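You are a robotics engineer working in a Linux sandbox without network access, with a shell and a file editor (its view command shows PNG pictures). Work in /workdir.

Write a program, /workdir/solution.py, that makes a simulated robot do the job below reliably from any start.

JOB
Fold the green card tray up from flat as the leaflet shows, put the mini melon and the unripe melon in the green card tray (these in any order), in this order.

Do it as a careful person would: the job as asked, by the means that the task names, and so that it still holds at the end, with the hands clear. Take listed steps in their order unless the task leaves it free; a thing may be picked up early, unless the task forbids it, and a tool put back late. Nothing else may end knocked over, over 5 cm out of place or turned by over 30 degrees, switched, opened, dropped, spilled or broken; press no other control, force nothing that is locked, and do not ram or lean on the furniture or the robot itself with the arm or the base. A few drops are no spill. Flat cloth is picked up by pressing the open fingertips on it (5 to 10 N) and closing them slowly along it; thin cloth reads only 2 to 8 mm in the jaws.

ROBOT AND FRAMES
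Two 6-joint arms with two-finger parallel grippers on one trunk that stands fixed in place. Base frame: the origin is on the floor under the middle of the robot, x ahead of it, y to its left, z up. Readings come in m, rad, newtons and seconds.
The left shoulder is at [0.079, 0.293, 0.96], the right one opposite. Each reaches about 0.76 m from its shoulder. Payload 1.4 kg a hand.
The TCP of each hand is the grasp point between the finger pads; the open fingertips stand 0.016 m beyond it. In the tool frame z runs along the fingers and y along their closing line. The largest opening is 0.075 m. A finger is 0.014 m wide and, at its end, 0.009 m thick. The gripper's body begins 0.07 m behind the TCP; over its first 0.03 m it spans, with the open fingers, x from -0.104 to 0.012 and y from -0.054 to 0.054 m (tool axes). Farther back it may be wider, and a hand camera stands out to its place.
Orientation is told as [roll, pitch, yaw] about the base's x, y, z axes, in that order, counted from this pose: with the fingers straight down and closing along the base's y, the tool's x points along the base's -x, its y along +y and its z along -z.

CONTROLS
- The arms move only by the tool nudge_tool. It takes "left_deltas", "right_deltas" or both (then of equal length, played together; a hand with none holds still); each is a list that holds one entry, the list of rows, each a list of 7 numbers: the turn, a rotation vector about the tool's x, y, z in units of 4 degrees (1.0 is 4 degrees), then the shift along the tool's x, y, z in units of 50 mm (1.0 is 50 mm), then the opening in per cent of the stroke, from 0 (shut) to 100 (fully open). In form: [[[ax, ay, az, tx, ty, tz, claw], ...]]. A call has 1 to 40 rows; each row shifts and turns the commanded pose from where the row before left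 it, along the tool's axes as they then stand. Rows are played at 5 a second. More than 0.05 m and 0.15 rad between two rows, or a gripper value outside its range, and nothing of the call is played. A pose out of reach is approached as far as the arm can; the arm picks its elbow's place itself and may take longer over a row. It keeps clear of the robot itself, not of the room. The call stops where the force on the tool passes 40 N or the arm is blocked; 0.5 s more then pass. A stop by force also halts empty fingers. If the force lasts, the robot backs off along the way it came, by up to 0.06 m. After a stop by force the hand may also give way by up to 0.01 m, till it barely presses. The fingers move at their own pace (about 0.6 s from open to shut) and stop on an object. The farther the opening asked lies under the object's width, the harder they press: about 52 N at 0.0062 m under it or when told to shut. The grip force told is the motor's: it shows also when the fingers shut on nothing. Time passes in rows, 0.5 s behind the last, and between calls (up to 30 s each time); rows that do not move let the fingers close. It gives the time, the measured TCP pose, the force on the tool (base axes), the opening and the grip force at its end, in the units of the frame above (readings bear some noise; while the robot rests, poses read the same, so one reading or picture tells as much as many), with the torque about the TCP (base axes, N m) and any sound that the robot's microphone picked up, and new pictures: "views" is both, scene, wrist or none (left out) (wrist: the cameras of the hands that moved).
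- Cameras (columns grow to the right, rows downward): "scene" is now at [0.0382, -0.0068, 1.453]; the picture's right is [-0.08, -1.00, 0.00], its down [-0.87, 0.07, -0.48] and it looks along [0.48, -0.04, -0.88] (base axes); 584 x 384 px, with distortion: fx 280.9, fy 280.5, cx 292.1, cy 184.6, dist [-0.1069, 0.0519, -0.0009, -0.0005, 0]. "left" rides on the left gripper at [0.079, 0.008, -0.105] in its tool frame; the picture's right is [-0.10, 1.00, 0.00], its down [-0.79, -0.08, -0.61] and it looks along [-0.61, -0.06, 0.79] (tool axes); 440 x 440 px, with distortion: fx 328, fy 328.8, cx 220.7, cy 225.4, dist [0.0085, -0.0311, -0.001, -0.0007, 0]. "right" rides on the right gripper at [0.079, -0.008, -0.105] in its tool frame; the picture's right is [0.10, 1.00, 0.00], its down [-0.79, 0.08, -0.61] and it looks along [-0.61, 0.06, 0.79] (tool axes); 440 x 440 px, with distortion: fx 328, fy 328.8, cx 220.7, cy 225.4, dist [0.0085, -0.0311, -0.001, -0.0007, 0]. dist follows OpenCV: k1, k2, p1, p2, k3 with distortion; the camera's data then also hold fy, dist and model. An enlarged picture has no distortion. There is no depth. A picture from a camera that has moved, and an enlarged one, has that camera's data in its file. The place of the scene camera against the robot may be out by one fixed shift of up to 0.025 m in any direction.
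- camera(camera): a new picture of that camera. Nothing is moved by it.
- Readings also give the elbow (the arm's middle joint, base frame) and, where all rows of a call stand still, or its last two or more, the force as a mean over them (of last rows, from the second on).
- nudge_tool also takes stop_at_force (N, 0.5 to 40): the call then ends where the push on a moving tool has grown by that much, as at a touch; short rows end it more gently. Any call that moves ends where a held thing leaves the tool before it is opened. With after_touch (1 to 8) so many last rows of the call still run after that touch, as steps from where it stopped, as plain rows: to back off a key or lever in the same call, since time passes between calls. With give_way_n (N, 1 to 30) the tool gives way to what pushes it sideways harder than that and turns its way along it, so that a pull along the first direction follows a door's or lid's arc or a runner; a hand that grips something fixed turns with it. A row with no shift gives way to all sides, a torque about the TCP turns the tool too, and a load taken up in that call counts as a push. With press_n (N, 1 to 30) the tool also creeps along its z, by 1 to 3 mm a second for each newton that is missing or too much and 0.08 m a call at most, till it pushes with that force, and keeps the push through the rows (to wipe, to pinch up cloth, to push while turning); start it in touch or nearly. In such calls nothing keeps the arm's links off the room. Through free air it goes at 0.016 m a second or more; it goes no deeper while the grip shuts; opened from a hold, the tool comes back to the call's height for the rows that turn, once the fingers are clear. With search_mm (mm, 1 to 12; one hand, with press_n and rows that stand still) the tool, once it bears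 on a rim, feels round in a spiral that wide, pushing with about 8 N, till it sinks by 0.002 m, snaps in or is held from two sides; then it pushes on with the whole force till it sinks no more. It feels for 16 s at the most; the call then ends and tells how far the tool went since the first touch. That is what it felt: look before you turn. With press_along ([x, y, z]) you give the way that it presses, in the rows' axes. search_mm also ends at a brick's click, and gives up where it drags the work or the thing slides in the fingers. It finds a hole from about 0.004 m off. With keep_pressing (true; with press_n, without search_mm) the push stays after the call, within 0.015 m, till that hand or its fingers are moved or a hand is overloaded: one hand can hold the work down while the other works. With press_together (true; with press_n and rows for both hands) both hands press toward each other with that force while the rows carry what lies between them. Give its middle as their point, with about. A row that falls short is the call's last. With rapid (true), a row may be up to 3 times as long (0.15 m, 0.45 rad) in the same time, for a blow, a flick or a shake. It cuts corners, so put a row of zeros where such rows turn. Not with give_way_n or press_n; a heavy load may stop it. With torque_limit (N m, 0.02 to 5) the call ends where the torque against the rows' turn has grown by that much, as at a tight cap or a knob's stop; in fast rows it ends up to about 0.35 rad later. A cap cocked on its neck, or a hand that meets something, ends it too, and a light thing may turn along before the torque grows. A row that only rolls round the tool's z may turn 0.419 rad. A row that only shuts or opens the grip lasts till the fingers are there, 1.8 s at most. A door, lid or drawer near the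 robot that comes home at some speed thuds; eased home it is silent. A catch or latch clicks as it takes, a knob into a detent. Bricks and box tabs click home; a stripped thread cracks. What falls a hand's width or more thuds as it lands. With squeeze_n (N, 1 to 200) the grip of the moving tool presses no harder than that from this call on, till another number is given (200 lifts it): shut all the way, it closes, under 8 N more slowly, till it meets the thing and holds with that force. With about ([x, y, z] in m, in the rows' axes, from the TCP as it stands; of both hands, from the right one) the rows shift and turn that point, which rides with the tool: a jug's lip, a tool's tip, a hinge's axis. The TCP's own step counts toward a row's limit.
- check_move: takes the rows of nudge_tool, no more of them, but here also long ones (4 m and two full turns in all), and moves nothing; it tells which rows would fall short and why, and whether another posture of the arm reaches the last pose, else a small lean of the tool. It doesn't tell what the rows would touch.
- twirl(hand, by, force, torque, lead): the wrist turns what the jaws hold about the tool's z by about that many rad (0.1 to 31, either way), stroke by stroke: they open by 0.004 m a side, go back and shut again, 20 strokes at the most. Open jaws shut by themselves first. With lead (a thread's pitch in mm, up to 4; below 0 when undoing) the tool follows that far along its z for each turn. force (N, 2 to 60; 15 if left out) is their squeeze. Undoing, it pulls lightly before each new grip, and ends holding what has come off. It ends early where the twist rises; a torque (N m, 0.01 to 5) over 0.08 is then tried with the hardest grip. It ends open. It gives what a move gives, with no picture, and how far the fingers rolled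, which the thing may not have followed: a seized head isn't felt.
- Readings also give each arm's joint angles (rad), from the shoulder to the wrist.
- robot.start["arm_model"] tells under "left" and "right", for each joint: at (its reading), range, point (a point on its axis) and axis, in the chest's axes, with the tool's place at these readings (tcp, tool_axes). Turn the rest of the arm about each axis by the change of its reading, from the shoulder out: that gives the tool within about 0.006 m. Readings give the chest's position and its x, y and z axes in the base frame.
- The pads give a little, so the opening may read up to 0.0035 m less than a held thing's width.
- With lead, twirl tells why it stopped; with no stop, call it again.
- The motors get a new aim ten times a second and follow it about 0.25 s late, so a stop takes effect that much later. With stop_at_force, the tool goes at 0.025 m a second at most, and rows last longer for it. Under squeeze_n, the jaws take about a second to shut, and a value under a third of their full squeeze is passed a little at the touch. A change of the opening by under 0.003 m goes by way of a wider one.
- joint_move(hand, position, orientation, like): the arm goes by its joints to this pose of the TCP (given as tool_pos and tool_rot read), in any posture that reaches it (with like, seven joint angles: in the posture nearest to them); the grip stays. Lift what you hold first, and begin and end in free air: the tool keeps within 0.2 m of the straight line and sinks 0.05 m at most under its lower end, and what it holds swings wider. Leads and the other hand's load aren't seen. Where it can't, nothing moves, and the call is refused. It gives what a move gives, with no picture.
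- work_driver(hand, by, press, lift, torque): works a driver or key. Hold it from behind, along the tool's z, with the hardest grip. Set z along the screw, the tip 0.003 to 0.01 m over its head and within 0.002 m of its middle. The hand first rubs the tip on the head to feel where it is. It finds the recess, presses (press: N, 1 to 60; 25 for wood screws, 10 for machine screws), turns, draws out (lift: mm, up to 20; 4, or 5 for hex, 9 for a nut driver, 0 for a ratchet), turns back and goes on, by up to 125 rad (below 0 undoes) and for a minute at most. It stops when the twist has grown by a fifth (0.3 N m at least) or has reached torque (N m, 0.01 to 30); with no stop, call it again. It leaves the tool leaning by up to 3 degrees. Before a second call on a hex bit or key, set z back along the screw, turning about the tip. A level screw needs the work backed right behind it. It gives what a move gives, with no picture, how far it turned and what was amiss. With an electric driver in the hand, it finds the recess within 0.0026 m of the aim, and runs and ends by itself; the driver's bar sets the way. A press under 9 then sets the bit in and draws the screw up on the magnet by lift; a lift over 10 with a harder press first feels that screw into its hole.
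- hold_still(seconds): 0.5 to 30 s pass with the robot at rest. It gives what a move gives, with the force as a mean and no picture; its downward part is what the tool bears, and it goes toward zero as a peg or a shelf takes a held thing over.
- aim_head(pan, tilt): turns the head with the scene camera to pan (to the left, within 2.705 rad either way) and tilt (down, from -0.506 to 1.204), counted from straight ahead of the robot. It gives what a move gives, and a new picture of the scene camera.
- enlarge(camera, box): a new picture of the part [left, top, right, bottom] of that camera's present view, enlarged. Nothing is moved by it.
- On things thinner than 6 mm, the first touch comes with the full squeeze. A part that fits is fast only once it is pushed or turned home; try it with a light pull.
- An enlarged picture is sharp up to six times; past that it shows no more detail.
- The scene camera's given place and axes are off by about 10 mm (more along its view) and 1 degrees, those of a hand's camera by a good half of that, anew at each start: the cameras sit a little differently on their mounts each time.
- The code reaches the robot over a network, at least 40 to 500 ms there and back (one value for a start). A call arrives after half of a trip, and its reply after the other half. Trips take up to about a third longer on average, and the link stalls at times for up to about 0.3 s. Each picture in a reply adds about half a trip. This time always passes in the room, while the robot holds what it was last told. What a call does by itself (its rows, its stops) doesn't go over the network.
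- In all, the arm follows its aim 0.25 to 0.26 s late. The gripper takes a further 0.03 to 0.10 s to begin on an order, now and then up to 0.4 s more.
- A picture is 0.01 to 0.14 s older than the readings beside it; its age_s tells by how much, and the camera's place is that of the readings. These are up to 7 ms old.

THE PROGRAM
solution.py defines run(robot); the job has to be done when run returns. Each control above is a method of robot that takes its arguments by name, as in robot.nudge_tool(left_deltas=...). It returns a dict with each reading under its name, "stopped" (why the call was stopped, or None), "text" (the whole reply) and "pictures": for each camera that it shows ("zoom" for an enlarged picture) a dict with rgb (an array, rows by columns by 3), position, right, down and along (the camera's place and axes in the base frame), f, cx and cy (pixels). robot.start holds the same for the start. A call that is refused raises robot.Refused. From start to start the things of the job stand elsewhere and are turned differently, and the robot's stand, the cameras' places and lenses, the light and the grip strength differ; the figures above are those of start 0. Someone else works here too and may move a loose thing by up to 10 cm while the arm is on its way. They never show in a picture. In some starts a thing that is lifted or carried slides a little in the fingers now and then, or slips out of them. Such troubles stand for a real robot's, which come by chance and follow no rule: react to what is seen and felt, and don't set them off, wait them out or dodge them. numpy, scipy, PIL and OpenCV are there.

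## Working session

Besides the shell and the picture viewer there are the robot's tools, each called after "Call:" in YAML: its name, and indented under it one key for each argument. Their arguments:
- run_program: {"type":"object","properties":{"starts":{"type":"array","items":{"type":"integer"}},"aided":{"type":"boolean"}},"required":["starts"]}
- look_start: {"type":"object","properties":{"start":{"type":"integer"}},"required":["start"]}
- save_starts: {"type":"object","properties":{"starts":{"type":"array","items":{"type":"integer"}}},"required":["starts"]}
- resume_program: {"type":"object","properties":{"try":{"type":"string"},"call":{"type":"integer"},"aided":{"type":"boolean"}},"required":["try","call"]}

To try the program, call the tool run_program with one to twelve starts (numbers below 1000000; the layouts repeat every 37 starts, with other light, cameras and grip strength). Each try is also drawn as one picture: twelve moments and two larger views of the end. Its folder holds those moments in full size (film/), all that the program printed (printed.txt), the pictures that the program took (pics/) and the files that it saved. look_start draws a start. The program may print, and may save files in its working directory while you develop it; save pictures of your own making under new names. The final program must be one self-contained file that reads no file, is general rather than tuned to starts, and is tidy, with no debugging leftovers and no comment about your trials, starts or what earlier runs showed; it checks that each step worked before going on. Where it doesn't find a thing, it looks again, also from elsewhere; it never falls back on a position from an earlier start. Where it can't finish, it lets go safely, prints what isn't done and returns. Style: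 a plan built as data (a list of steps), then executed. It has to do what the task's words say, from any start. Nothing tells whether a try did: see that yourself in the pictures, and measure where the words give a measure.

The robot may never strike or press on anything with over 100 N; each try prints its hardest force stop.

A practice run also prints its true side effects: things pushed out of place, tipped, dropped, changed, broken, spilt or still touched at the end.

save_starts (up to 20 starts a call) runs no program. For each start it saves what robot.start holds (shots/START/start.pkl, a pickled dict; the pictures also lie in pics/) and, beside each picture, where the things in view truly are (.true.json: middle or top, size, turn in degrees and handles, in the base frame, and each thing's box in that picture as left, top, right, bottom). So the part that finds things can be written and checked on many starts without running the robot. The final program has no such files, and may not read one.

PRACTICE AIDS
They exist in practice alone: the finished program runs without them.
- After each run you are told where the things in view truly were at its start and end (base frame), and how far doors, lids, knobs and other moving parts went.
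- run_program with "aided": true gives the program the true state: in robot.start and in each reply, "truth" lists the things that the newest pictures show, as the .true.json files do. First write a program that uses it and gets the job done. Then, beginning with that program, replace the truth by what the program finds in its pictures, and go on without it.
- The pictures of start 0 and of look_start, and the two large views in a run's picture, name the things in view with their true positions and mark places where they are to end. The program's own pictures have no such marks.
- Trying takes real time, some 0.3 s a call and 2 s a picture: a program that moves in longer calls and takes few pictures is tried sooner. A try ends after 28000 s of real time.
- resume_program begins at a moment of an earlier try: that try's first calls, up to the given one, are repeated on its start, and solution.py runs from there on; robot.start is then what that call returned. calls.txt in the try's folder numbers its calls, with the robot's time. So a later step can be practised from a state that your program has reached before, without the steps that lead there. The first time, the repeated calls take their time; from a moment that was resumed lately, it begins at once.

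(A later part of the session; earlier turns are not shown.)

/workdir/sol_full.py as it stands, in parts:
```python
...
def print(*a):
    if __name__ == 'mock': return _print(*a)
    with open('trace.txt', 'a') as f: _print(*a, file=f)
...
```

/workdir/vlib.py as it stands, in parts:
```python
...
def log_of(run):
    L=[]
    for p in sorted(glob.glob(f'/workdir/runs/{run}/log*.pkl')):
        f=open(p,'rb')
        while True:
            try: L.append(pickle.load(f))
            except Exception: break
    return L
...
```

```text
truly, at the start (base frame, m): green card tray middle [0.463, 0.218, 0.741], turned -101.0 degrees; mini melon middle [0.446, -0.289, 0.772], turned -38.0 degrees; green card tray inside top [0.467, 0.217, 0.743], turned -101.0 degrees; unripe melon middle [0.509, -0.213, 0.772], turned 142.0 degrees; green card tray left front ear middle [0.394, 0.385, 0.741], turned to 0.0 degrees (shut 90.0, open 0.0); green card tray right inner wall middle [0.421, -0.002, 0.741], turned to 0.0 degrees (shut 90.0, open 0.0); green card tray right wall top middle [0.427, 0.032, 0.741], turned to 0.0 degrees (shut 90.0, open 0.0); melon rest middle [0.477, -0.251, 0.744], turned -38.0 degrees; green card tray right front ear middle [0.337, 0.088, 0.741], turned to 0.0 degrees (shut 90.0, open 0.0); green card tray right outer wall middle [0.434, 0.066, 0.741], turned to 0.0 degrees (shut 90.0, open 0.0); green card tray left inner wall middle [0.505, 0.438, 0.741], turned to 0.0 degrees (shut 90.0, open 0.0); green card tray left wall top middle [0.499, 0.405, 0.741], turned to 0.0 degrees (shut 90.0, open 0.0); green card tray left outer wall middle [0.492, 0.37, 0.741], turned to 0.0 degrees (shut 90.0, open 0.0); green card tray front wall middle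 [0.364, 0.237, 0.741], turned to 0.0 degrees (shut 90.0, open 0.0); green card tray right back ear middle [0.532, 0.051, 0.741], turned to 0.0 degrees (shut 90.0, open 0.0); green card tray left back ear middle [0.589, 0.348, 0.741], turned to 0.0 degrees (shut 90.0, open 0.0)
truly, at the end (base frame, m): green card tray middle [0.403, 0.118, 0.741], turned -92.0 degrees; mini melon middle [0.403, 0.064, 0.77], turned 6.0 degrees; green card tray inside top [0.407, 0.118, 0.743], turned -92.0 degrees; unripe melon middle [0.41, 0.173, 0.77], turned -152.0 degrees; green card tray left wall top middle [0.406, 0.238, 0.804], turned to 93.0 degrees (shut 90.0, open 0.0); green card tray left outer wall middle [0.406, 0.241, 0.773], turned to 89.6 degrees (shut 90.0, open 0.0); melon rest middle [0.478, -0.251, 0.744], turned -38.0 degrees; green card tray left inner wall middle [0.406, 0.234, 0.773], turned to 86.4 degrees (shut 90.0, open 0.0); green card tray right wall top middle [0.399, -0.002, 0.804], turned to 92.7 degrees (shut 90.0, open 0.0); green card tray right outer wall middle [0.399, -0.006, 0.773], turned to 89.6 degrees (shut 90.0, open 0.0); green card tray right inner wall middle [0.399, 0.001, 0.773], turned to 86.6 degrees (shut 90.0, open 0.0); green card tray front wall middle [0.334, 0.12, 0.773], turned to 90.5 degrees (shut 90.0, open 0.0)
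truly, parts that move: green card tray left front ear turns from 90 (shut) to 0 (open) degrees: 0 at the start, -48.6 to 157.4 on the way, 89.9 at the end; green card tray right inner wall turns from 90 (shut) to 0 (open) degrees: 0 at the start, -0.4 to 110.1 on the way, 86.6 at the end; green card tray right wall top turns from 90 (shut) to 0 (open) degrees: 0 at the start, -0.7 to 98.9 on the way, 92.7 at the end; green card tray right front ear turns from 90 (shut) to 0 (open) degrees: 0 at the start, -45.3 to 164.1 on the way, 90 at the end; green card tray right outer wall turns from 90 (shut) to 0 (open) degrees: 0 at the start, 0 to 90.5 on the way, 89.6 at the end; green card tray left inner wall turns from 90 (shut) to 0 (open) degrees: 0 at the start, -0.4 to 109.9 on the way, 86.4 at the end; green card tray left wall top turns from 90 (shut) to 0 (open) degrees: 0 at the start, -0.7 to 99 on the way, 93 at the end; green card tray left outer wall turns from 90 (shut) to 0 (open) degrees: 0 at the start, 0 to 90.5 on the way, 89.6 at the end

start 307: the program ran to its end; ended at 1643 s after 769 calls; force stops 0; side effects: none; picture: runs/059_start307/film.png
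truly, at the start (base frame, m): green card tray middle [0.393, 0.092, 0.741], turned -30.0 degrees; mini melon middle [0.802, -0.215, 0.772], turned 111.0 degrees; green card tray inside top [0.395, 0.095, 0.743], turned -30.0 degrees; unripe melon middle [0.709, -0.25, 0.772], turned -69.0 degrees; green card tray front wall middle [0.343, 0.004, 0.741], turned to 0.0 degrees (shut 90.0, open 0.0); green card tray left front ear middle [0.212, 0.081, 0.741], turned to 0.0 degrees (shut 90.0, open 0.0); green card tray left outer wall middle [0.259, 0.169, 0.741], turned to 0.0 degrees (shut 90.0, open 0.0); green card tray left wall top middle [0.228, 0.187, 0.741], turned to 0.0 degrees (shut 90.0, open 0.0); green card tray back wall middle [0.443, 0.179, 0.741], turned to 0.0 degrees (shut 90.0, open 0.0); green card tray left inner wall middle [0.199, 0.204, 0.741], turned to 0.0 degrees (shut 90.0, open 0.0); green card tray left back ear middle [0.312, 0.253, 0.741], turned to 0.0 degrees (shut 90.0, open 0.0); green card tray right front ear middle [0.474, -0.07, 0.741], turned to 0.0 degrees (shut 90.0, open 0.0); green card tray right outer wall middle [0.527, 0.014, 0.741], turned to 0.0 degrees (shut 90.0, open 0.0); green card tray right wall top middle [0.557, -0.003, 0.741], turned to 0.0 degrees (shut 90.0, open 0.0); green card tray right back ear middle [0.573, 0.102, 0.741], turned to 0.0 degrees (shut 90.0, open 0.0); green card tray right inner wall middle [0.587, -0.02, 0.741], turned to 0.0 degrees (shut 90.0, open 0.0)
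truly, at the end (base frame, m): green card tray middle [0.366, 0.043, 0.741], turned -81.0 degrees; mini melon middle [0.361, 0.085, 0.769], turned 98.0 degrees; green card tray inside top [0.37, 0.044, 0.743], turned -81.0 degrees; unripe melon middle [0.379, -0.02, 0.77], turned -76.0 degrees; green card tray right wall top middle [0.384, -0.076, 0.804], turned to 93.7 degrees (shut 90.0, open 0.0); leaflet middle [0.55, 0.432, 0.873], turned -43.0 degrees; green card tray right outer wall middle [0.384, -0.079, 0.773], turned to 89.6 degrees (shut 90.0, open 0.0); green card tray right inner wall middle [0.383, -0.072, 0.773], turned to 85.7 degrees (shut 90.0, open 0.0); green card tray left wall top middle [0.348, 0.162, 0.804], turned to 91.1 degrees (shut 90.0, open 0.0); green card tray left outer wall middle [0.347, 0.165, 0.773], turned to 89.6 degrees (shut 90.0, open 0.0); green card tray left inner wall middle [0.348, 0.158, 0.773], turned to 88.2 degrees (shut 90.0, open 0.0); green card tray left back ear middle [0.385, 0.167, 0.771], turned to 90.0 degrees (shut 90.0, open 0.0); green card tray left front ear middle [0.31, 0.156, 0.772], turned to 90.0 degrees (shut 90.0, open 0.0); green card tray front wall middle [0.297, 0.033, 0.773], turned to 89.7 degrees (shut 90.0, open 0.0)
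truly, parts that move: green card tray front wall turns from 90 (shut) to 0 (open) degrees: 0 at the start, 0 to 146.9 on the way, 89.7 at the end; green card tray left front ear turns from 90 (shut) to 0 (open) degrees: 0 at the start, -27.9 to 164 on the way, 90 at the end; green card tray left outer wall turns from 90 (shut) to 0 (open) degrees: 0 at the start, 0 to 90.6 on the way, 89.6 at the end; green card tray left wall top turns from 90 (shut) to 0 (open) degrees: 0 at the start, -0.1 to 99 on the way, 91.1 at the end; green card tray back wall turns from 90 (shut) to 0 (open) degrees: 0 at the start, 0 to 161.1 on the way, 91 at the end; green card tray left inner wall turns from 90 (shut) to 0 (open) degrees: 0 at the start, -1.4 to 107.9 on the way, 88.2 at the end; green card tray left back ear turns from 90 (shut) to 0 (open) degrees: 0 at the start, -78.4 to 162 on the way, 90 at the end; green card tray right front ear turns from 90 (shut) to 0 (open) degrees: 0 at the start, -27.9 to 163.1 on the way, 89.6 at the end

start 308: the program ran to its end; ended at 1398 s after 740 calls; force stops 0; side effects: none; picture: runs/059_start308/film.png
truly, at the start (base frame, m): green card tray middle [0.329, 0.086, 0.741], turned -38.0 degrees; mini melon middle [0.695, -0.039, 0.772], turned -166.0 degrees; green card tray inside top [0.332, 0.089, 0.743], turned -38.0 degrees; unripe melon middle [0.717, -0.135, 0.772], turned 14.0 degrees; green card tray back wall middle [0.391, 0.165, 0.741], turned to 0.0 degrees (shut 90.0, open 0.0); green card tray front wall middle [0.268, 0.006, 0.741], turned to 0.0 degrees (shut 90.0, open 0.0); green card tray left outer wall middle [0.207, 0.18, 0.741], turned to 0.0 degrees (shut 90.0, open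 0.0); green card tray left back ear middle [0.271, 0.257, 0.741], turned to 0.0 degrees (shut 90.0, open 0.0); green card tray left wall top middle [0.179, 0.202, 0.741], turned to 0.0 degrees (shut 90.0, open 0.0); green card tray left front ear middle [0.149, 0.099, 0.741], turned to 0.0 degrees (shut 90.0, open 0.0); green card tray right outer wall middle [0.452, -0.009, 0.741], turned to 0.0 degrees (shut 90.0, open 0.0); green card tray left inner wall middle [0.152, 0.223, 0.741], turned to 0.0 degrees (shut 90.0, open 0.0); green card tray right back ear middle [0.51, 0.072, 0.741], turned to 0.0 degrees (shut 90.0, open 0.0); green card tray right front ear middle [0.388, -0.085, 0.741], turned to 0.0 degrees (shut 90.0, open 0.0); green card tray right wall top middle [0.48, -0.03, 0.741], turned to 0.0 degrees (shut 90.0, open 0.0); green card tray right inner wall middle [0.507, -0.051, 0.741], turned to 0.0 degrees (shut 90.0, open 0.0)
truly, at the end (base frame, m): green card tray middle [0.358, 0.02, 0.741], turned -93.0 degrees; mini melon middle [0.346, 0.062, 0.77], turned 147.0 degrees; green card tray inside top [0.362, 0.02, 0.743], turned -93.0 degrees; unripe melon middle [0.354, -0.053, 0.77], turned 75.0 degrees; green card tray right wall top middle [0.352, -0.1, 0.804], turned to 93.5 degrees (shut 90.0, open 0.0); leaflet middle [0.543, 0.374, 0.873], turned -51.0 degrees; green card tray right outer wall middle [0.352, -0.103, 0.773], turned to 89.6 degrees (shut 90.0, open 0.0); green card tray right inner wall middle [0.352, -0.096, 0.773], turned to 85.8 degrees (shut 90.0, open 0.0); green card tray left wall top middle [0.363, 0.14, 0.804], turned to 93.0 degrees (shut 90.0, open 0.0); green card tray left front ear middle [0.326,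 0.142, 0.772], turned to 89.9 degrees (shut 90.0, open 0.0); green card tray left outer wall middle [0.364, 0.143, 0.773], turned to 89.6 degrees (shut 90.0, open 0.0); green card tray left inner wall middle [0.363, 0.136, 0.773], turned to 86.4 degrees (shut 90.0, open 0.0); green card tray left back ear middle [0.401, 0.138, 0.771], turned to 90.0 degrees (shut 90.0, open 0.0); green card tray front wall middle [0.289, 0.023, 0.773], turned to 89.7 degrees (shut 90.0, open 0.0); green card tray back wall middle [0.426, 0.017, 0.773], turned to 90.9 degrees (shut 90.0, open 0.0)
truly, parts that move: green card tray back wall turns from 90 (shut) to 0 (open) degrees: 0 at the start, 0 to 154 on the way, 90.9 at the end; green card tray front wall turns from 90 (shut) to 0 (open) degrees: 0 at the start, 0 to 151.1 on the way, 89.7 at the end; green card tray left outer wall turns from 90 (shut) to 0 (open) degrees: 0 at the start, -8.7 to 90.5 on the way, 89.6 at the end; green card tray left back ear turns from 90 (shut) to 0 (open) degrees: 0 at the start, -55.4 to 160.7 on the way, 90 at the end; green card tray left wall top turns from 90 (shut) to 0 (open) degrees: 0 at the start, 0 to 99.2 on the way, 93 at the end; green card tray left front ear turns from 90 (shut) to 0 (open) degrees: 0 at the start, -44.5 to 162.8 on the way, 89.9 at the end; green card tray right outer wall turns from 90 (shut) to 0 (open) degrees: 0 at the start, 0 to 90.4 on the way, 89.6 at the end; green card tray left inner wall turns from 90 (shut) to 0 (open) degrees: 0 at the start, -0.4 to 111.1 on the way, 86.4 at the end

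start 309: the program ran to its end; ended at 428 s after 172 calls; force stops 0; side effects: none; picture: runs/059_start309/film.png
truly, at the start (base frame, m): green card tray middle [0.297, 0.147, 0.741], turned -58.0 degrees; mini melon middle [0.548, -0.157, 0.772], turned -2.0 degrees; green card tray inside top [0.301, 0.149, 0.743], turned -58.0 degrees; unripe melon middle [0.553, -0.058, 0.772], turned 178.0 degrees; green card tray back wall middle [0.382, 0.201, 0.741], turned to 0.0 degrees (shut 90.0, open 0.0); green card tray front wall middle [0.212, 0.093, 0.741], turned to 0.0 degrees (shut 90.0, open 0.0); green card tray left outer wall middle [0.214, 0.278, 0.741], turned to 0.0 degrees (shut 90.0, open 0.0); leaflet middle [0.479, 0.338, 0.873], turned -45.0 degrees; green card tray left back ear middle [0.3, 0.328, 0.741], turned to 0.0 degrees (shut 90.0, open 0.0); green card tray left wall top middle [0.196, 0.308, 0.741], turned to 0.0 degrees (shut 90.0, open 0.0); green card tray right outer wall middle [0.38, 0.016, 0.741], turned to 0.0 degrees (shut 90.0, open 0.0); green card tray left inner wall middle [0.177, 0.337, 0.741], turned to 0.0 degrees (shut 90.0, open 0.0); green card tray right back ear middle [0.462, 0.073, 0.741], turned to 0.0 degrees (shut 90.0, open 0.0); green card tray right front ear middle [0.294, -0.034, 0.741], turned to 0.0 degrees (shut 90.0, open 0.0); green card tray right wall top middle [0.399, -0.013, 0.741], turned to 0.0 degrees (shut 90.0, open 0.0); green card tray right inner wall middle [0.417, -0.042, 0.741], turned to 0.0 degrees (shut 90.0, open 0.0)
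truly, at the end (base frame, m): green card tray middle [0.369, 0.228, 0.741], turned -46.0 degrees; mini melon middle [0.548, -0.157, 0.772], turned -2.0 degrees; green card tray inside top [0.372, 0.231, 0.743], turned -46.0 degrees; unripe melon middle [0.553, -0.058, 0.772], turned 178.0 degrees; green card tray left back ear middle [0.328, 0.399, 0.763], turned to 1.0 degrees (shut 90.0, open 0.0); leaflet middle [0.5, 0.362, 0.873], turned -46.0 degrees; green card tray left outer wall middle [0.261, 0.339, 0.742], turned to 0.0 degrees (shut 90.0, open 0.0); green card tray left wall top middle [0.236, 0.364, 0.742], turned to -0.0 degrees (shut 90.0, open 0.0); green card tray left front ear middle [0.207, 0.279, 0.772], turned to -20.2 degrees (shut 90.0, open 0.0); green card tray left inner wall middle [0.212, 0.389, 0.742], turned to -0.0 degrees (shut 90.0, open 0.0); green card tray back wall middle [0.434, 0.292, 0.764], turned to 45.3 degrees (shut 90.0, open 0.0); green card tray front wall middle [0.319, 0.18, 0.773], turned to 88.9 degrees (shut 90.0, open 0.0); melon rest middle [0.55, -0.107, 0.744], turned -2.0 degrees
truly, parts that move: green card tray back wall turns from 90 (shut) to 0 (open) degrees: 0 at the start, 0 to 89.4 on the way, 45.3 at the end; green card tray front wall turns from 90 (shut) to 0 (open) degrees: 0 at the start, 0 to 149.8 on the way, 88.9 at the end; green card tray left outer wall turns from 90 (shut) to 0 (open) degrees: 0 at the start, 0 to 0 on the way, 0 at the end; green card tray left back ear turns from 90 (shut) to 0 (open) degrees: 0 at the start, 0 to 1.3 on the way, 1 at the end; green card tray left wall top turns from 90 (shut) to 0 (open) degrees: 0 at the start, 0 to 0 on the way, -0 at the end;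 green card tray right outer wall turns from 90 (shut) to 0 (open) degrees: 0 at the start, 0 to 0.1 on the way, 0 at the end; green card tray left inner wall turns from 90 (shut) to 0 (open) degrees: 0 at the start, 0 to 0 on the way, -0 at the end; green card tray right back ear turns from 90 (shut) to 0 (open) degrees: 0 at the start, 0 to 0 on the way, -0 at the end

start 310: the program ran to its end; ended at 1261 s after 598 calls; force stops 0; side effects: none; picture: runs/059_start310/film.png
truly, at the start (base frame, m): green card tray middle [0.303, 0.242, 0.741], turned -56.0 degrees; mini melon middle [0.719, -0.007, 0.772], turned -29.0 degrees; green card tray inside top [0.306, 0.244, 0.743], turned -56.0 degrees; unripe melon middle [0.769, 0.079, 0.772], turned 151.0 degrees; green card tray left outer wall middle [0.216, 0.37, 0.741], turned to 0.0 degrees (shut 90.0, open 0.0); green card tray back wall middle [0.386, 0.299, 0.741], turned to 0.0 degrees (shut 90.0, open 0.0); green card tray front wall middle [0.22, 0.185, 0.741], turned to 0.0 degrees (shut 90.0, open 0.0); green card tray left back ear middle [0.3, 0.423, 0.741], turned to 0.0 degrees (shut 90.0, open 0.0); green card tray left wall top middle [0.196, 0.399, 0.741], turned to 0.0 degrees (shut 90.0, open 0.0); green card tray left inner wall middle [0.177, 0.427, 0.741], turned to 0.0 degrees (shut 90.0, open 0.0); green card tray right outer wall middle [0.391, 0.114, 0.741], turned to 0.0 degrees (shut 90.0, open 0.0); leaflet middle [0.539, 0.374, 0.873], turned -47.0 degrees; green card tray right back ear middle [0.47, 0.173, 0.741], turned to 0.0 degrees (shut 90.0, open 0.0); green card tray right front ear middle [0.306, 0.061, 0.741], turned to 0.0 degrees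 (shut 90.0, open 0.0); green card tray right wall top middle [0.41, 0.085, 0.741], turned to 0.0 degrees (shut 90.0, open 0.0); green card tray right inner wall middle [0.43, 0.057, 0.741], turned to 0.0 degrees (shut 90.0, open 0.0)
truly, at the end (base frame, m): green card tray middle [0.386, 0.053, 0.741], turned -86.0 degrees; mini melon middle [0.403, 0.0, 0.77], turned -18.0 degrees; green card tray inside top [0.39, 0.053, 0.743], turned -86.0 degrees; unripe melon middle [0.77, 0.081, 0.772], turned 150.0 degrees; leaflet middle [0.539, 0.374, 0.873], turned -47.0 degrees; green card tray right wall top middle [0.396, -0.067, 0.804], turned to 90.9 degrees (shut 90.0, open 0.0); green card tray left wall top middle [0.377, 0.173, 0.804], turned to 93.1 degrees (shut 90.0, open 0.0); green card tray right outer wall middle [0.396, -0.07, 0.773], turned to 89.6 degrees (shut 90.0, open 0.0); green card tray right inner wall middle [0.395, -0.063, 0.773], turned to 88.5 degrees (shut 90.0, open 0.0); green card tray left outer wall middle [0.377, 0.176, 0.773], turned to 89.6 degrees (shut 90.0, open 0.0); green card tray left inner wall middle [0.378, 0.169, 0.773], turned to 86.3 degrees (shut 90.0, open 0.0)
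truly, parts that move: green card tray left outer wall turns from 90 (shut) to 0 (open) degrees: 0 at the start, -0.3 to 90.4 on the way, 89.6 at the end; green card tray back wall turns from 90 (shut) to 0 (open) degrees: 0 at the start, 0 to 155.6 on the way, 91.1 at the end; green card tray front wall turns from 90 (shut) to 0 (open) degrees: 0 at the start, 0 to 150.3 on the way, 89.6 at the end; green card tray left back ear turns from 90 (shut) to 0 (open) degrees: 0 at the start, -60.4 to 157.7 on the way, 89.6 at the end; green card tray left wall top turns from 90 (shut) to 0 (open) degrees: 0 at the start, -0.7 to 98.5 on the way, 93.1 at the end; green card tray left inner wall turns from 90 (shut) to 0 (open) degrees: 0 at the start, -0.3 to 109.9 on the way, 86.3 at the end; green card tray right outer wall turns from 90 (shut) to 0 (open) degrees: 0 at the start, 0 to 90.5 on the way, 89.6 at the end; green card tray right back ear turns from 90 (shut) to 0 (open) degrees: 0 at the start, -60.4 to 162.7 on the way, 89.8 at the end

start 311: the program ran to its end; ended at 1461 s after 628 calls; force stops 0; side effects: none; picture: runs/059_start311/film.png
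truly, at the start (base frame, m): green card tray middle [0.472, 0.01, 0.741], turned -48.0 degrees; mini melon middle [0.646, -0.267, 0.772], turned -69.0 degrees; green card tray inside top [0.475, 0.012, 0.743], turned -48.0 degrees; unripe melon middle [0.739, -0.233, 0.772], turned 111.0 degrees; leaflet middle [0.5, 0.372, 0.873], turned -32.0 degrees; green card tray right front ear middle [0.501, -0.169, 0.741], turned to 0.0 degrees (shut 90.0, open 0.0); green card tray front wall middle [0.398, -0.058, 0.741], turned to 0.0 degrees (shut 90.0, open 0.0); green card tray left inner wall middle [0.321, 0.175, 0.741], turned to 0.0 degrees (shut 90.0, open 0.0); green card tray left wall top middle [0.344, 0.15, 0.741], turned to 0.0 degrees (shut 90.0, open 0.0); green card tray left back ear middle [0.444, 0.188, 0.741], turned to 0.0 degrees (shut 90.0, open 0.0); green card tray right outer wall middle [0.577, -0.105, 0.741], turned to 0.0 degrees (shut 90.0, open 0.0); green card tray left front ear middle [0.297, 0.054, 0.741], turned to 0.0 degrees (shut 90.0, open 0.0); green card tray right wall top middle [0.601, -0.13, 0.741], turned to 0.0 degrees (shut 90.0, open 0.0); green card tray left outer wall middle [0.368, 0.124, 0.741], turned to 0.0 degrees (shut 90.0, open 0.0); green card tray right inner wall middle [0.624, -0.156, 0.741], turned to 0.0 degrees (shut 90.0, open 0.0); melon rest middle [0.692, -0.25, 0.744], turned -69.0 degrees
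truly, at the end (base frame, m): green card tray middle [0.402, -0.008, 0.741], turned -78.0 degrees; mini melon middle [0.412, -0.059, 0.77], turned -78.0 degrees; green card tray inside top [0.406, -0.007, 0.743], turned -78.0 degrees; unripe melon middle [0.388, 0.048, 0.77], turned 97.0 degrees; leaflet middle [0.5, 0.372, 0.873], turned -32.0 degrees; green card tray right wall top middle [0.428, -0.125, 0.804], turned to 90.6 degrees (shut 90.0, open 0.0); green card tray right front ear middle [0.39, -0.133, 0.772], turned to 89.6 degrees (shut 90.0, open 0.0); green card tray right outer wall middle [0.428, -0.128, 0.773], turned to 89.6 degrees (shut 90.0, open 0.0); green card tray right inner wall middle [0.427, -0.121, 0.773], turned to 88.8 degrees (shut 90.0, open 0.0); green card tray front wall middle [0.334, -0.022, 0.773], turned to 89.6 degrees (shut 90.0, open 0.0); green card tray left wall top middle [0.376, 0.11, 0.805], turned to 88.7 degrees (shut 90.0, open 0.0); green card tray left outer wall middle [0.376, 0.113, 0.773], turned to 89.6 degrees (shut 90.0, open 0.0); green card tray left inner wall middle [0.377, 0.106, 0.774], turned to 90.7 degrees (shut 90.0, open 0.0); green card tray left front ear middle [0.339, 0.102, 0.772], turned to 89.6 degrees (shut 90.0, open 0.0); green card tray back wall middle [0.469, 0.007, 0.773], turned to 90.9 degrees (shut 90.0, open 0.0)
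truly, parts that move: green card tray right front ear turns from 90 (shut) to 0 (open) degrees: 0 at the start, -46.3 to 156.1 on the way, 89.6 at the end; green card tray front wall turns from 90 (shut) to 0 (open) degrees: 0 at the start, 0 to 151.5 on the way, 89.6 at the end; green card tray left inner wall turns from 90 (shut) to 0 (open) degrees: 0 at the start, -0.4 to 110.3 on the way, 90.7 at the end; green card tray left wall top turns from 90 (shut) to 0 (open) degrees: 0 at the start, -0.1 to 98.1 on the way, 88.7 at the end; green card tray left back ear turns from 90 (shut) to 0 (open) degrees: 0 at the start, -62.6 to 155.7 on the way, 89.6 at the end; green card tray right outer wall turns from 90 (shut) to 0 (open) degrees: 0 at the start, 0 to 90.4 on the way, 89.6 at the end; green card tray left front ear turns from 90 (shut) to 0 (open) degrees: 0 at the start, -46.3 to 156.4 on the way, 89.6 at the end; green card tray right wall top turns from 90 (shut) to 0 (open) degrees: 0 at the start, -0.7 to 99 on the way, 90.6 at the end
```

```bash
cd /workdir; python3 st.py 059 | cut -c1-260; python3 tr.py 059 309 | cut -c1-420; cat runs/059_start309/printed.txt
```

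```text
300 L4 1060s D(39,05,-47) liftfW liftnW foldnW foldfW D(39,06,-85) nEL fEL nER D(39,04,-101) fER strfW liftR raiseR rollR[1p2c] liftL raiseL rollL[1p2c] pickm laym rollu picku layu 
301 L5 1309s D(38,11,-35) liftfW D(39,12,-33)~ halfraisefW,togainroom liftnW D(41,11,-33) foldnW D(35,09,-71) foldfW D(38,-02,-88) nEL fEL nER D(35,-01,-66) fER strfW liftR raiseR rollR[1p2c] D(34,-01,-82) liftL raiseL rollL[1p2c] picku layu rollm rollm pickm 
302 L6 1153s D(45,14,-82) liftfW swing D(44,13,-60) liftnW foldnW D(42,14,-57) foldfW nEL nEL fEL nER D(37,17,-92) fER strfW liftR raiseR rollR[2p2c] liftL raiseL rollL[1p2c] slidetray D(39,07,-93) pickm laym picku layu 
303 L7 1093s liftfW D(42,15,-65) liftnW foldnW D(40,10,-66) foldfW D(40,10,-85) nEL fEL nER D(39,14,-94) fER strfW liftR raiseR rollR[4p2c] liftL liftL raiseL rollL[1p2c] slidetray D(37,10,-92) picku layu rollm pickm laym 
304 L8 1554s D(44,13,-98) liftfW liftfW liftfW!!(left hand was stopped: stopped i) liftfW!!(left hand was stopped: stopped i) liftfW liftfW swing!!(there is no room to turn blank) swing!!(there is no room to turn blank) swing!!(there is no room to turn blank) 
305 L9 1117s D(41,08,-44) liftfW liftnW foldnW D(39,05,-46) foldfW D(40,06,-87) nEL fEL nER fER strnW strfW liftR raiseR rollR[5p2c] liftL raiseL rollL[1p2c] pickm laym picku layu 
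306 L10 1311s D(39,12,-100) liftfW!!(left hand was stopped: stopped i) D(45,12,-101) swing D(44,15,-74) swing D(45,13,-57) liftnW foldnW D(42,12,-58) foldfW D(40,12,-91) nEL fEL nER fER strnW strfW liftR raiseR rollR[3p2c] liftL raiseL rollL[1p2c] pickm laym p
307 L11 1608s liftfW liftnW foldnW D(39,05,-10) foldfW D(40,05,-84) nEL fEL fEL sqfEL sqfEL nER D(38,07,-88) fER nEL strnW strfW liftR D(38,04,-94) liftR raiseR liftR raiseR D(38,04,-77) rollR[1p2c] fEL liftL raiseL rollL[3p2c] picku layu!!(right hand was stop
308 L12 1370s liftfW D(39,02,-38) liftnW foldnW foldfW D(39,01,-89) nEL fEL fEL nER D(35,05,-100) fER strfW liftR D(35,01,-99) liftR D(35,05,-98) liftR D(35,01,-97) liftR D(35,05,-96) liftR D(35,02,-96) liftR raiseR rollR[1p2c] liftL raiseL rollL[3p2c] picku l
309 L13 374s liftfW~ halfraisefW,togainroom D(36,20,-58) D(36,20,-58) D(36,20,-58) liftnW D(39,23,-46) foldnW foldfW!!(arms cannot reach that part of t) foldfW!!(arms cannot reach that part of t) foldfW!!(arms cannot reach that part of t) foldfW!!(arms cannot 
310 L14 1246s liftfW D(36,15,-55)~ halfraisefW,togainroom liftnW D(38,07,-55) foldnW D(35,-00,-56) foldfW D(38,05,-85) nEL fEL nER fER strnW strfW liftR raiseR rollR[1p2c] liftL raiseL rollL[1p2c] pickm laym rollu!!(no hand can reach over unripe me) rollu!!(no
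311 L15 1425s D(38,07,-48) D(38,07,-48) liftfW liftnW foldnW D(36,03,-68) foldfW D(39,01,-85) nEL fEL fEL nER fER strnW strfW liftR D(39,-01,-83) liftR liftR raiseR rollR[5p2c] liftL raiseL rollL[3p2c] pickm laym rollu picku layu 
--- 309
survey (.307,.146,-58) W0,-2 share .92 None scene [1 13 -17 -13 -15 3] mounts {'l': [-1.0, -4.0, -2.0], 'r': [6.0, -1.0, -5.0]}; melons m [.557 -.157 .771] u [.563 -.058 .772]; leaflet [.419 .278] 41 False
#23 29s lift far W; hold [44 -15] l at [81 129 -5] z(.00,.10) x180; at edge 6 dz 1 True l [84 132 1] F[-2 4 5] w.1; lifted l [85 114 42] F[4 9 -0] w.1; SEE l (.307,.144,-58) W1,12 ; MOVED blank has no room for this step l [86 152 147] F[1 0 -1] w.1
#44 98s half raise far W, to gain room; hold [44 -14] l at [72 126 -4] z(-.00,-.23) x180; pushed l [69 68 51] F[4 9 3] w.0; SEE l (.308,.145,-58) W2,45 [-1 E0,2] [+1 E2,1]
#56 drag to (.368,.205,-58) W; SEE l (.361,.201,-46) W1,46 [-1 E0,2] s.82W
#74 drag to (.368,.205,-58) W
#74 drag to (.368,.205,-58) W
#74 158s lift near W; hold [44 -2] r at [69 -131 2] z(-.13,-.10) x179; at edge 4 dz 3 True r [71 -136 7] F[-0 -1 -2] w.0; lifted r [71 -113 55] F[1 -9 1] w.0; SEE r (.360,.201,-46) W22,46 [-1 E0,4 O1 I-3] [+1 E1,1 O2 I-1]
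#97 drag to (.390,.231,-46) W; SEE l (.379,.225,-46) W22,46 [-1 E0,4 O1 I-3] [+1 E1,1] s.80W
#113 217s fold near W; hold [-45 23] r at [58 -128 10] z(-.19,.23) x-177; pushed r [60 -53 55] F[-0 -11 1] w.0; pushed -2 r [56 -34 31] F[4 -7 17] w.0; SEE r (.379,.228,-46) W87,47 [-1 E-20,5 O0 I-4] [+1 E-19,1 O2 I-2]
#137 260s fold far W; !! arms cannot reach that part of tray; SEE l (.380,.226,-46) W87,50 [-1 E-20,7 O0 I-3] [+1 E-19,2] s.76W
#149 303s fold far W; !! arms cannot reach that part of tray; SEE l (.380,.225,-46) W87,50 [-1 E-20,8] [+1 E-19,2] s.76W
#156 339s fold far W; !! arms cannot reach that part of tray; SEE l (.380,.226,-46) W87,50 [-1 E-20,8] [+1 E-19,2] s.76W
#163 374s fold far W; !! arms cannot reach that part of tray; SEE l (.380,.226,-46) W87,50 [-1 E-20,8] [+1 E-19,2] s.76W; Stopped: could not fold far W Not done: raise Ws; turn ears in; close right end; close left end; bring tray within reach; put melons in tray.
```

```bash
cd /workdir && python3 tr.py 059 310 "seat|roll the|pick" | tail -22 | cut -c1-520; cat runs/059_start310/printed.txt; python3 tr.py 059 304 "raise outer wall of left" | cut -c1-900; cat runs/059_start304/printed.txt
```

```text
--- 310
#485 1119s pick up mini melon; melons m [.726 -.003 .771] u [.777 .083 .772]; grasp r 4/8 tilt 61 slope 32 cam -.7 skew 15; close [14 1 5] False; grasp r 8/15 tilt 60 slope 25 cam -.8 skew 31; stage 1 lag [-0 -3 -1] now [2 1 1] r [81 287 66] F[3 -7 1] w75.1; close [-5 2 0] False; grasp r 8/8 tilt 60 slope 25 cam -.8 skew 33; stage 2 lag [-1 -1 -3] now [-0 0 -0] r [77 310 50] F[4 -9 3] w75.1; close [-4 8 1] False; grasp r 8/8 tilt 60 slope 20 cam -.8 skew 15; stage 3 lag [-1 -1 -3] now [1 1 -0] r [72 329 39] F[3 -10
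#496 1147s lay mini melon in tray; laid -6 r [47 -6 26] F[-4 -3 12] w53.1; melons m [.405 .004 .772] u [.777 .085 .772]
#516 1176s roll unripe melon nearer; melons m [.405 .004 .772] u [.777 .085 .772]; !! no hand can reach over unripe melon; aim l s.83W
#524 1180s roll unripe melon nearer; melons m [.405 .004 .772] u [.777 .085 .772]; !! no hand can reach over unripe melon; aim l s.83W
#532 1188s roll unripe melon nearer; melons m [.405 .004 .772] u [.777 .085 .772]; !! no hand can reach over unripe melon; aim l s.83W
#540 1196s roll unripe melon nearer; melons m [.405 .004 .772] u [.777 .085 .772]; !! no hand can reach over unripe melon; aim l s.83W
#548 1204s pick up unripe melon; melons m [.405 .004 .772] u [.777 .085 .772]; !! no hand can reach unripe melon; aim l s.83W
#556 1212s pick up unripe melon; melons m [.405 .004 .772] u [.777 .085 .772]; !! no hand can reach unripe melon; aim l s.83W
#564 1221s pick up unripe melon; melons m [.405 .004 .772] u [.777 .085 .772]; !! no hand can reach unripe melon; aim l s.83W
#572 1230s pick up unripe melon; melons m [.405 .004 .772] u [.777 .085 .772]; !! no hand can reach unripe melon; aim l s.83W
#580 1238s pick up unripe melon; melons m [.404 .004 .772] u [.777 .085 .772]; !! no hand can reach unripe melon; aim l s.83W
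#588 1246s pick up unripe melon; melons m [.405 .004 .772] u [.777 .085 .772]; !! no hand can reach unripe melon; aim l s.83W; Stopped: could not pick up unripe melon Not done: put melons in tray.
--- 304
#546 1080s raise outer wall of left end; hold [42 -1] l at [-260 -1 2] z(.19,.19) x-31; pushed l [-112 -2 108] F[-2 1 3] w.0; SEE l (.460,.073,-94) W89,90 [-1 E90,86 O42 I15] [+1 E91,96 O90 I180]
#562 1112s roll inner wall of left end over; hold [80 1] l at [-210 -2 82] z(.00,.00) x-90; pushed l [-111 -3 29] F[0 -1 5] w31.1; pinched l [-119 -2 30] F[-1 -4 3] w8.7; pressed l [-120 -3 28] F[2 2 20] w8.7; pressed l [-120 -3 27] F[1 2 23] w8.7; pinched l [-123 -3 27] F[-0 5 0] w8.6; pressed l [-122 -3 23] F[0 4 10] w8.6; pressed l [-122 -4 22] F[1 6 17] w8.6; pinched l [-124 -2 25] F[1 3 -1] w8.6; pressed l [-123 -4 18] F[-1 1 2] w9.4; pressed l [-123 -4 17] F[-1 -4 8] w9.4; pinched l [-122 -3 26] F[-0 2 -2] w8.2; pressed l [-122 -2 21] F[-0 -1 7] w8.9; pressed l [-122 -2 19] F[1 3 12] w9.0; pinched l [-123 -2 26] F[1 4 -0] w8.6; pressed l [-122 -3 21] F[1 1 7] w8.6; pressed l [-122 -4 20] F[-0 -3 15] w8.6; SEE l (.460,.074,-94) W89,90 [-1 E90,88 O90 I180] [+1 E91,96 O90 I180] ; pressed rim l [-119 -8 62] F[0 3 29] w.0; SEE l (.460,.073,-94) W89,90 [-1 E90,88 O89 I179] [+1 E91,96 O90
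#611 1194s seat tabs of left end; hold [79 0] l at [-122 -1 39] z(.00,.00) x-90; pushed l [-113 -2 22] F[-2 -4 1] w3.1; pinched l [-117 -1 24] F[0 2 0] w8.4; pressed l [-118 -1 21] F[1 -3 10] w8.6; pressed l [-118 -2 20] F[0 2 15] w8.6; pinched l [-121 -1 26] F[-1 -4 0] w8.6; pressed l [-118 -1 18] F[0 5 7] w8.7; pressed l [-119 -1 17] F[-1 -3 12] w8.7; pinched l [-121 -1 24] F[0 1 -0] w8.7; pressed l [-119 -2 16] F[-1 -1 4] w9.1; pressed l [-119 -2 16] F[-0 2 8] w9.1; pinched l [-119 -2 23] F[0 1 -1] w8.2; pressed l [-119 -4 18] F[-1 -4 6] w8.9; pressed l [-119 -3 17] F[0 3 11] w9.2; pinched l [-122 -0 25] F[-0 -5 1] w8.9; pressed l [-119 -1 16] F[-1 -1 3] w8.9; pressed l [-119 -1 15] F[1 6 9] w8.9; SEE l (.459,.049,-95) W89,90 [-1 E90,88 O90 I179] [+1 E91,96 O90 I180] s.89W; pressed rim l [-139 -6 45] F[-1 -1 1] w.1; SEE l (.459,.049,-95) W89,90 [-1 E90,88 O90 I179] [+1 E91,96 O89 I180
#661 1284s seat tabs of left end; hold [79 -0] l at [-122 -1 39] z(.00,.00) x-90; pushed l [-112 -0 23] F[-2 -5 1] w28.8; pinched l [-117 -0 24] F[2 4 -1] w8.6; pressed l [-118 0 21] F[0 -2 11] w8.8; pressed l [-118 0 20] F[2 5 16] w8.9; pinched l [-120 -2 24] F[0 0 0] w8.7; pressed l [-119 -2 20] F[-0 -1 10] w8.7; pressed l [-119 -2 19] F[-0 -0 15] w8.7; pinched l [-120 -2 24] F[0 -1 -1] w8.3; pressed l [-120 -2 17] F[-0 -6 5] w9.0; pressed l [-120 -2 16] F[0 4 11] w9.0; pinched l [-119 -2 24] F[0 -0 -1] w8.1; pressed l [-118 -2 19] F[1 5 9] w8.9; pressed l [-118 -2 18] F[-1 -3 12] w9.1; pinched l [-121 -1 24] F[1 3 -0] w8.9; pressed l [-119 -1 17] F[-1 -1 4] w9.6; pressed l [-119 -1 15] F[-1 -2 9] w9.6; SEE l (.458,.028,-96) W89,89 [-1 E90,88 O90 I179] [+1 E91,96 O89 I180] s.90W; pressed rim l [-138 -6 45] F[0 -3 1] w.5; SEE l (.458,.028,-96) W89,90 [-1 E90,88 O90 I179] [+1 E91,96 O89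 
#717 1391s pick up mini melon; melons m [.492 -.258 .771] u [.5 -.357 .771]; grasp r 0/0 tilt 12 slope 0 cam -.2 skew 1; close [-4 2 2] False; grasp r 0/0 tilt 12 slope 0 cam -.2 skew 1; stage 1 lag [1 -0 -2] now [-1 0 -1] r [279 51 71] F[0 -4 0] w75.0; close [-0 1 -1] False; grasp r 0/0 tilt 12 slope 0 cam -.2 skew 1; stage 2 lag [1 -0 -1] now [1 -0 0] r [277 57 45] F[0 0 2] w75.0; close [0 0 -2] False; grasp r 0/0 tilt 12 slope 0 cam -.2 skew 1; stage 3 lag [1 -0 -2] now [-1 0 -0] r [276 62 15] F[0 -4 2] w75.0; gripped r [276 64 15] F[-1 4 3] w52.9; risen r [276 64 63] F[0 4 -3] w52.9
#728 1469s lay mini melon in tray; laid -5 r [50 2 13] F[-2 2 6] w52.9; melons m [.458 -.031 .771] u [.5 -.357 .772]
#746 1491s pick up unripe melon; melons m [.458 -.031 .771] u [.5 -.357 .771]; grasp r 5/0 tilt 12 slope 3 cam -.2 skew 1; close [-5 1 1] False; grasp r 0/0 tilt 12 slope 3 cam -.2 skew 2; stage 1 lag [1 -1 -3] now [1 0 -1] r [380 68 71] F[-1 -2 1] w73.5; close [-0 1 -2] False; grasp r 0/0 tilt 12 slope 3 cam -.2 skew 3; stage 2 lag [1 -0 -3] now [0 0 -0] r [380 73 43] F[0 -0 2] w73.5; close [2 1 -4] False; grasp r 0/0 tilt 12 slope 3 cam -.2 skew 3; stage 3 lag [0 -0 -3] now [-1 0 -1] r [378 80 11] F[-0 -4 2] w73.5; gripped r [378 81 11] F[-0 4 2] w53.2; risen r [377 80 84] F[-1 4 -4] w53.2
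#757 1554s lay unripe melon in tray; laid -6 r [-45 3 13] F[-0 -0 7] w53.2; melons m [.459 -.031 .772] u [.468 .063 .772]
```

```bash
cd /workdir && grep -n -A45 "roll the inner wall of the left end over" runs/059_start304/trace.txt | grep -v "pinched\|pressed l" | cut -c1-150; grep -A6 "seat the tabs" runs/059_start304/trace.txt | cut -c1-150; sed -n '/^def flap_roll/,/^def /p' src/d_plan.py; cat sh.py | head -20
```

```text
167:== #562 1112s roll the inner wall of the left end over
168-   aim r  s0.83 d[-1. -2. -2.]
169-   aim l  s0.85 d[ 1. -1.  0.]
170-   hold [80.  1.] posture l at [-210.   -2.   82.] z(0.00,0.00) x-90
171-   pushed l [-111.   -3.   29.] F[ 0. -1.  5.] w31.1
187-   SEE l (0.460,0.074,-94) W89,90 [-1 E90,88 O90 I180] [+1 E91,96 O90 I180] s0.93 d[-1.  0.  1.]
188-   pressed rim l [-119.   -8.   62.] F[ 0.  3. 29.] w0.0
189-   SEE l (0.460,0.073,-94) W89,90 [-1 E90,88 O89 I179] [+1 E91,96 O90 I180] s0.92W d[-0.  1. -0.]
190-== #611 1194s seat the tabs of the left end
191-   aim r  s0.92 d[-1. -4. -1.]
192-   aim l  s0.93 d[-0. -0. -0.]
193-   hold [79.  0.] posture l at [-122.   -1.   39.] z(0.00,0.00) x-90
194-   pushed l [-113.   -2.   22.] F[-2. -4.  1.] w30.1
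210-   SEE l (0.459,0.049,-95) W89,90 [-1 E90,88 O90 I179] [+1 E91,96 O90 I180] s0.89W d[-0.  1. -1.]
211-   pressed rim l [-139.   -6.   45.] F[-1. -1.  1.] w0.1
212-   SEE l (0.459,0.049,-95) W89,90 [-1 E90,88 O90 I179] [+1 E91,96 O89 I180] s0.91W d[-0.  1. -0.]
== #611 1194s seat the tabs of the left end
   aim r  s0.92 d[-1. -4. -1.]
   aim l  s0.93 d[-0. -0. -0.]
   hold [79.  0.] posture l at [-122.   -1.   39.] z(0.00,0.00) x-90
   pushed l [-113.   -2.   22.] F[-2. -4.  1.] w30.1
   pinched l [-117.   -1.   24.] F[0. 2. 0.] w8.4
   pressed l [-118.   -1.   21.] F[ 1. -3. 10.] w8.6
--
== #661 1284s seat the tabs of the left end
   aim r  s0.92 d[-1. -2. -0.]
   aim l  s0.92 d[-0. -1. -0.]
   hold [79. -0.] posture l at [-122.   -1.   39.] z(0.00,0.00) x-90
   pushed l [-112.   -0.   23.] F[-2. -5.  1.] w28.8
   pinched l [-117.   -0.   24.] F[ 2.  4. -1.] w8.6
   pressed l [-118.    0.   21.] F[ 0. -2. 11.] w8.8
def flap_roll(tray, end, inland):
    """The end needs table under it, to bear the push on its tabs."""
    afresh = tray.degrees("inner", end) < ROLLED_BEFORE
    unsupported = np.interp(inland(tray.at(end * HALF_LENGTH, 0)), [0.01, 0.04], [3, 0])
    return Stroke((roll_path if afresh else straddle_path)(tray, end), tray.way(end, 0), [(np.zeros(3), unsupported)],
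                  [(0, 0), (-0.08, 0.6), (0.08, 0.6), (0.16, 1.6)], both_ways((0, 0), (0.17, 0.1), (0.34, 0.5)),
                  [(90, 0), (270, 0)], [tray.folded({("outer", end): np.pi / 2, ("inner", end): np.pi})],
                  (("outer", end), ("strip", end), ("inner", end), ("ear", end, -1), ("ear", end, 1)))


def outward_from(arm, point):
"""sh.py RUN_startN cols scale n1 n2 ... | a-b : montage of logged pictures"""
from vlib import *
run=sys.argv[1]; S=shots_of(run); ns=[]
for a in sys.argv[4:]:
    if '-' in a: lo,hi=map(int,a.split('-')); ns+=[n for n in S if lo<=n<=hi]
    else: ns.append(int(a))
ims=[]
for n in ns:
    im=decode(S[n][1])['rgb'][...,::-1]; s=float(sys.argv[3])*440/max(im.shape[:2])
    im=cv2.resize(im,None,fx=s,fy=s,interpolation=cv2.INTER_AREA).copy(); cv2.putText(im,f'{n} {S[n][0]}',(4,16),0,.5,(255,255,255),1); ims.append(im)
montage(ims,int(sys.argv[2])); print(ns)
```

```bash
cd /workdir && sed -n '/^def roll_path/,/^def flap_roll/p' src/d_plan.py; cat > t62.py <<'EOF'
from vlib import *
import glob,re
for run in sorted(os.path.basename(d) for d in glob.glob('runs/059_start*')):
    L=log_of(run); T=open(f'runs/{run}/trace.txt').read()
    for m in re.finditer(r'== #(\d+) \S+ (roll the inner wall of|seat the tabs of) the (\w+) end(.*?)(?=\n==|\Z)',T,re.S):
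        n=int(m[1]); body=m[4]
        hs=[float(x.split()[2]) for x in re.findall(r'(?:pushed|pinched|pressed) \w \[([^\]]*)\]',body)]
        if not hs: continue
        first_push=next(it[1] for it in L if it[0]=='call' and it[1]>n and it[3].get('squeeze_n'))
        s=[it for it in L if it[0]=='sight' and it[2]<first_push][-1]
        ez=s[10][1][2]*1e3
        rim=re.findall(r'pressed rim \w \[([^\]]*)\] F\[([^\]]*)\]',body)
        print(run[-3:],m[2][:4],m[3][0],f'ez {ez:+.0f}','h',[round(h+ez) for h in hs],'rim',[(round(float(a.split()[2])+ez),b.split()[2]) for a,b in rim],'clicks',body.count('click'))
EOF
python3 t62.py
```

```text
def roll_path(tray, end):
    """With open jaws: one finger rolls the inner wall over the ears and most of the way down, the other backs the outer wall."""
    outward, hinge, path = tray.way(end, 0), tray.at(end * HALF_LENGTH, 0), []
    first = tray.angles["outer", end], tray.angles["inner", end]
    standing = np.radians(92), max(first[1], np.radians(35))
    for outer, inner in np.vstack([np.linspace(first, standing, 8, endpoint=False), np.linspace(standing, np.radians([90, ROLLED]), 21)]):
        start, rising, _, _ = tray.folded({("outer", end): outer, ("inner", end): inner}).panels()["inner", end]
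        slope = outer + inner
        face = outward * np.sin(slope) - UP * np.cos(slope)
        point = start + rising * INNER + face * CARD / 2 - (UP if slope < np.pi / 2 else rising) * 0.016
        if slope > np.pi:
            point = point - outward * FINGER_THICKNESS - rising * np.interp(np.degrees(slope), [200, 242], [FINGER_THICKNESS, -0.003])
        span = (hinge - point) @ outward + CARD / 2 + np.interp(slope, np.radians([120, 192, 215]), [0.1, 0.04, 0])
        path.append(Pinch(point, -outward, -face * np.interp(slope, [sum(first), 2.0, 3.3, 3.8], [0, 3, 5, 0]), span))
    return path


def straddle_path(tray, end):
    """For a flap that has been rolled before: the jaws come down astride it, the outer finger stands it up,
    and the inner one draws the free edge down by friction."""
    outward, hinge = tray.way(end, 0), tray.at(end * HALF_LENGTH, 0)
    first_outer, first_inner = tray.angles["outer", end], tray.angles["inner", end]

    def extent(outer, inner):
        """How far outward the top of the outer wall and the free edge are, and how high that edge."""
        start, rising, _, _ = tray.folded({("outer", end): outer, ("inner", end): inner}).panels()["inner", end]
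        edge = start + rising * INNER - hinge
        return OUTER * np.cos(outer) + CARD / 2, edge @ outward - CARD / 2, edge[2]

    def jaws(outside, inside, height):
        return Grip(hinge + outward * (outside + inside) / 2 + UP * (height + FINGERTIP[2]), opening=outside - inside)

    top, edge, _ = extent(first_outer, first_inner)
    opening, edge_height = min(top - edge + 0.028, FULL_OPENING), extent(np.pi / 2, first_inner)[2]
    heights = [np.clip(edge_height - 0.013, 0.024, OUTER * np.sin(outer) - 0.009) for outer in (first_outer, np.pi / 2)]
    path = [jaws((top + edge + opening) / 2, (top + edge - opening) / 2, heights[0])]
    for outer, height in np.linspace((first_outer, heights[0]), (np.radians(92), heights[1]), 6)[1:]:
        top, edge, _ = extent(outer, first_inner)
        path.append(jaws(top, max(top - opening, edge - 0.01), height))
    for inner in np.arange(first_inner, np.radians(ROLLED - 8), 0.09):
        top, edge, height = extent(np.pi / 2, inner)
        path += [jaws(top, edge + 0.005, max(height - edge_height + heights[1], 0.012))] * (1 + 2 * (inner == first_inner))
    return path + [jaws(CARD / 2, -0.028, 0.024)] * 2


def flap_roll(tray, end, inland):Traceback (most recent call last):
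  File "/workdir/t62.py", line 3, in <module>
    for run in sorted(os.path.basename(d) for d in glob.glob('runs/059_start*')):
               ~~~~~~^^^^^^^^^^^^^^^^^^^^^^^^^^^^^^^^^^^^^^^^^^^^^^^^^^^^^^^^^^^
  File "/workdir/t62.py", line 3, in <genexpr>
    for run in sorted(os.path.basename(d) for d in glob.glob('runs/059_start*')):
                      ^^
NameError: name 'os' is not defined. Did you forget to import 'os'?
```

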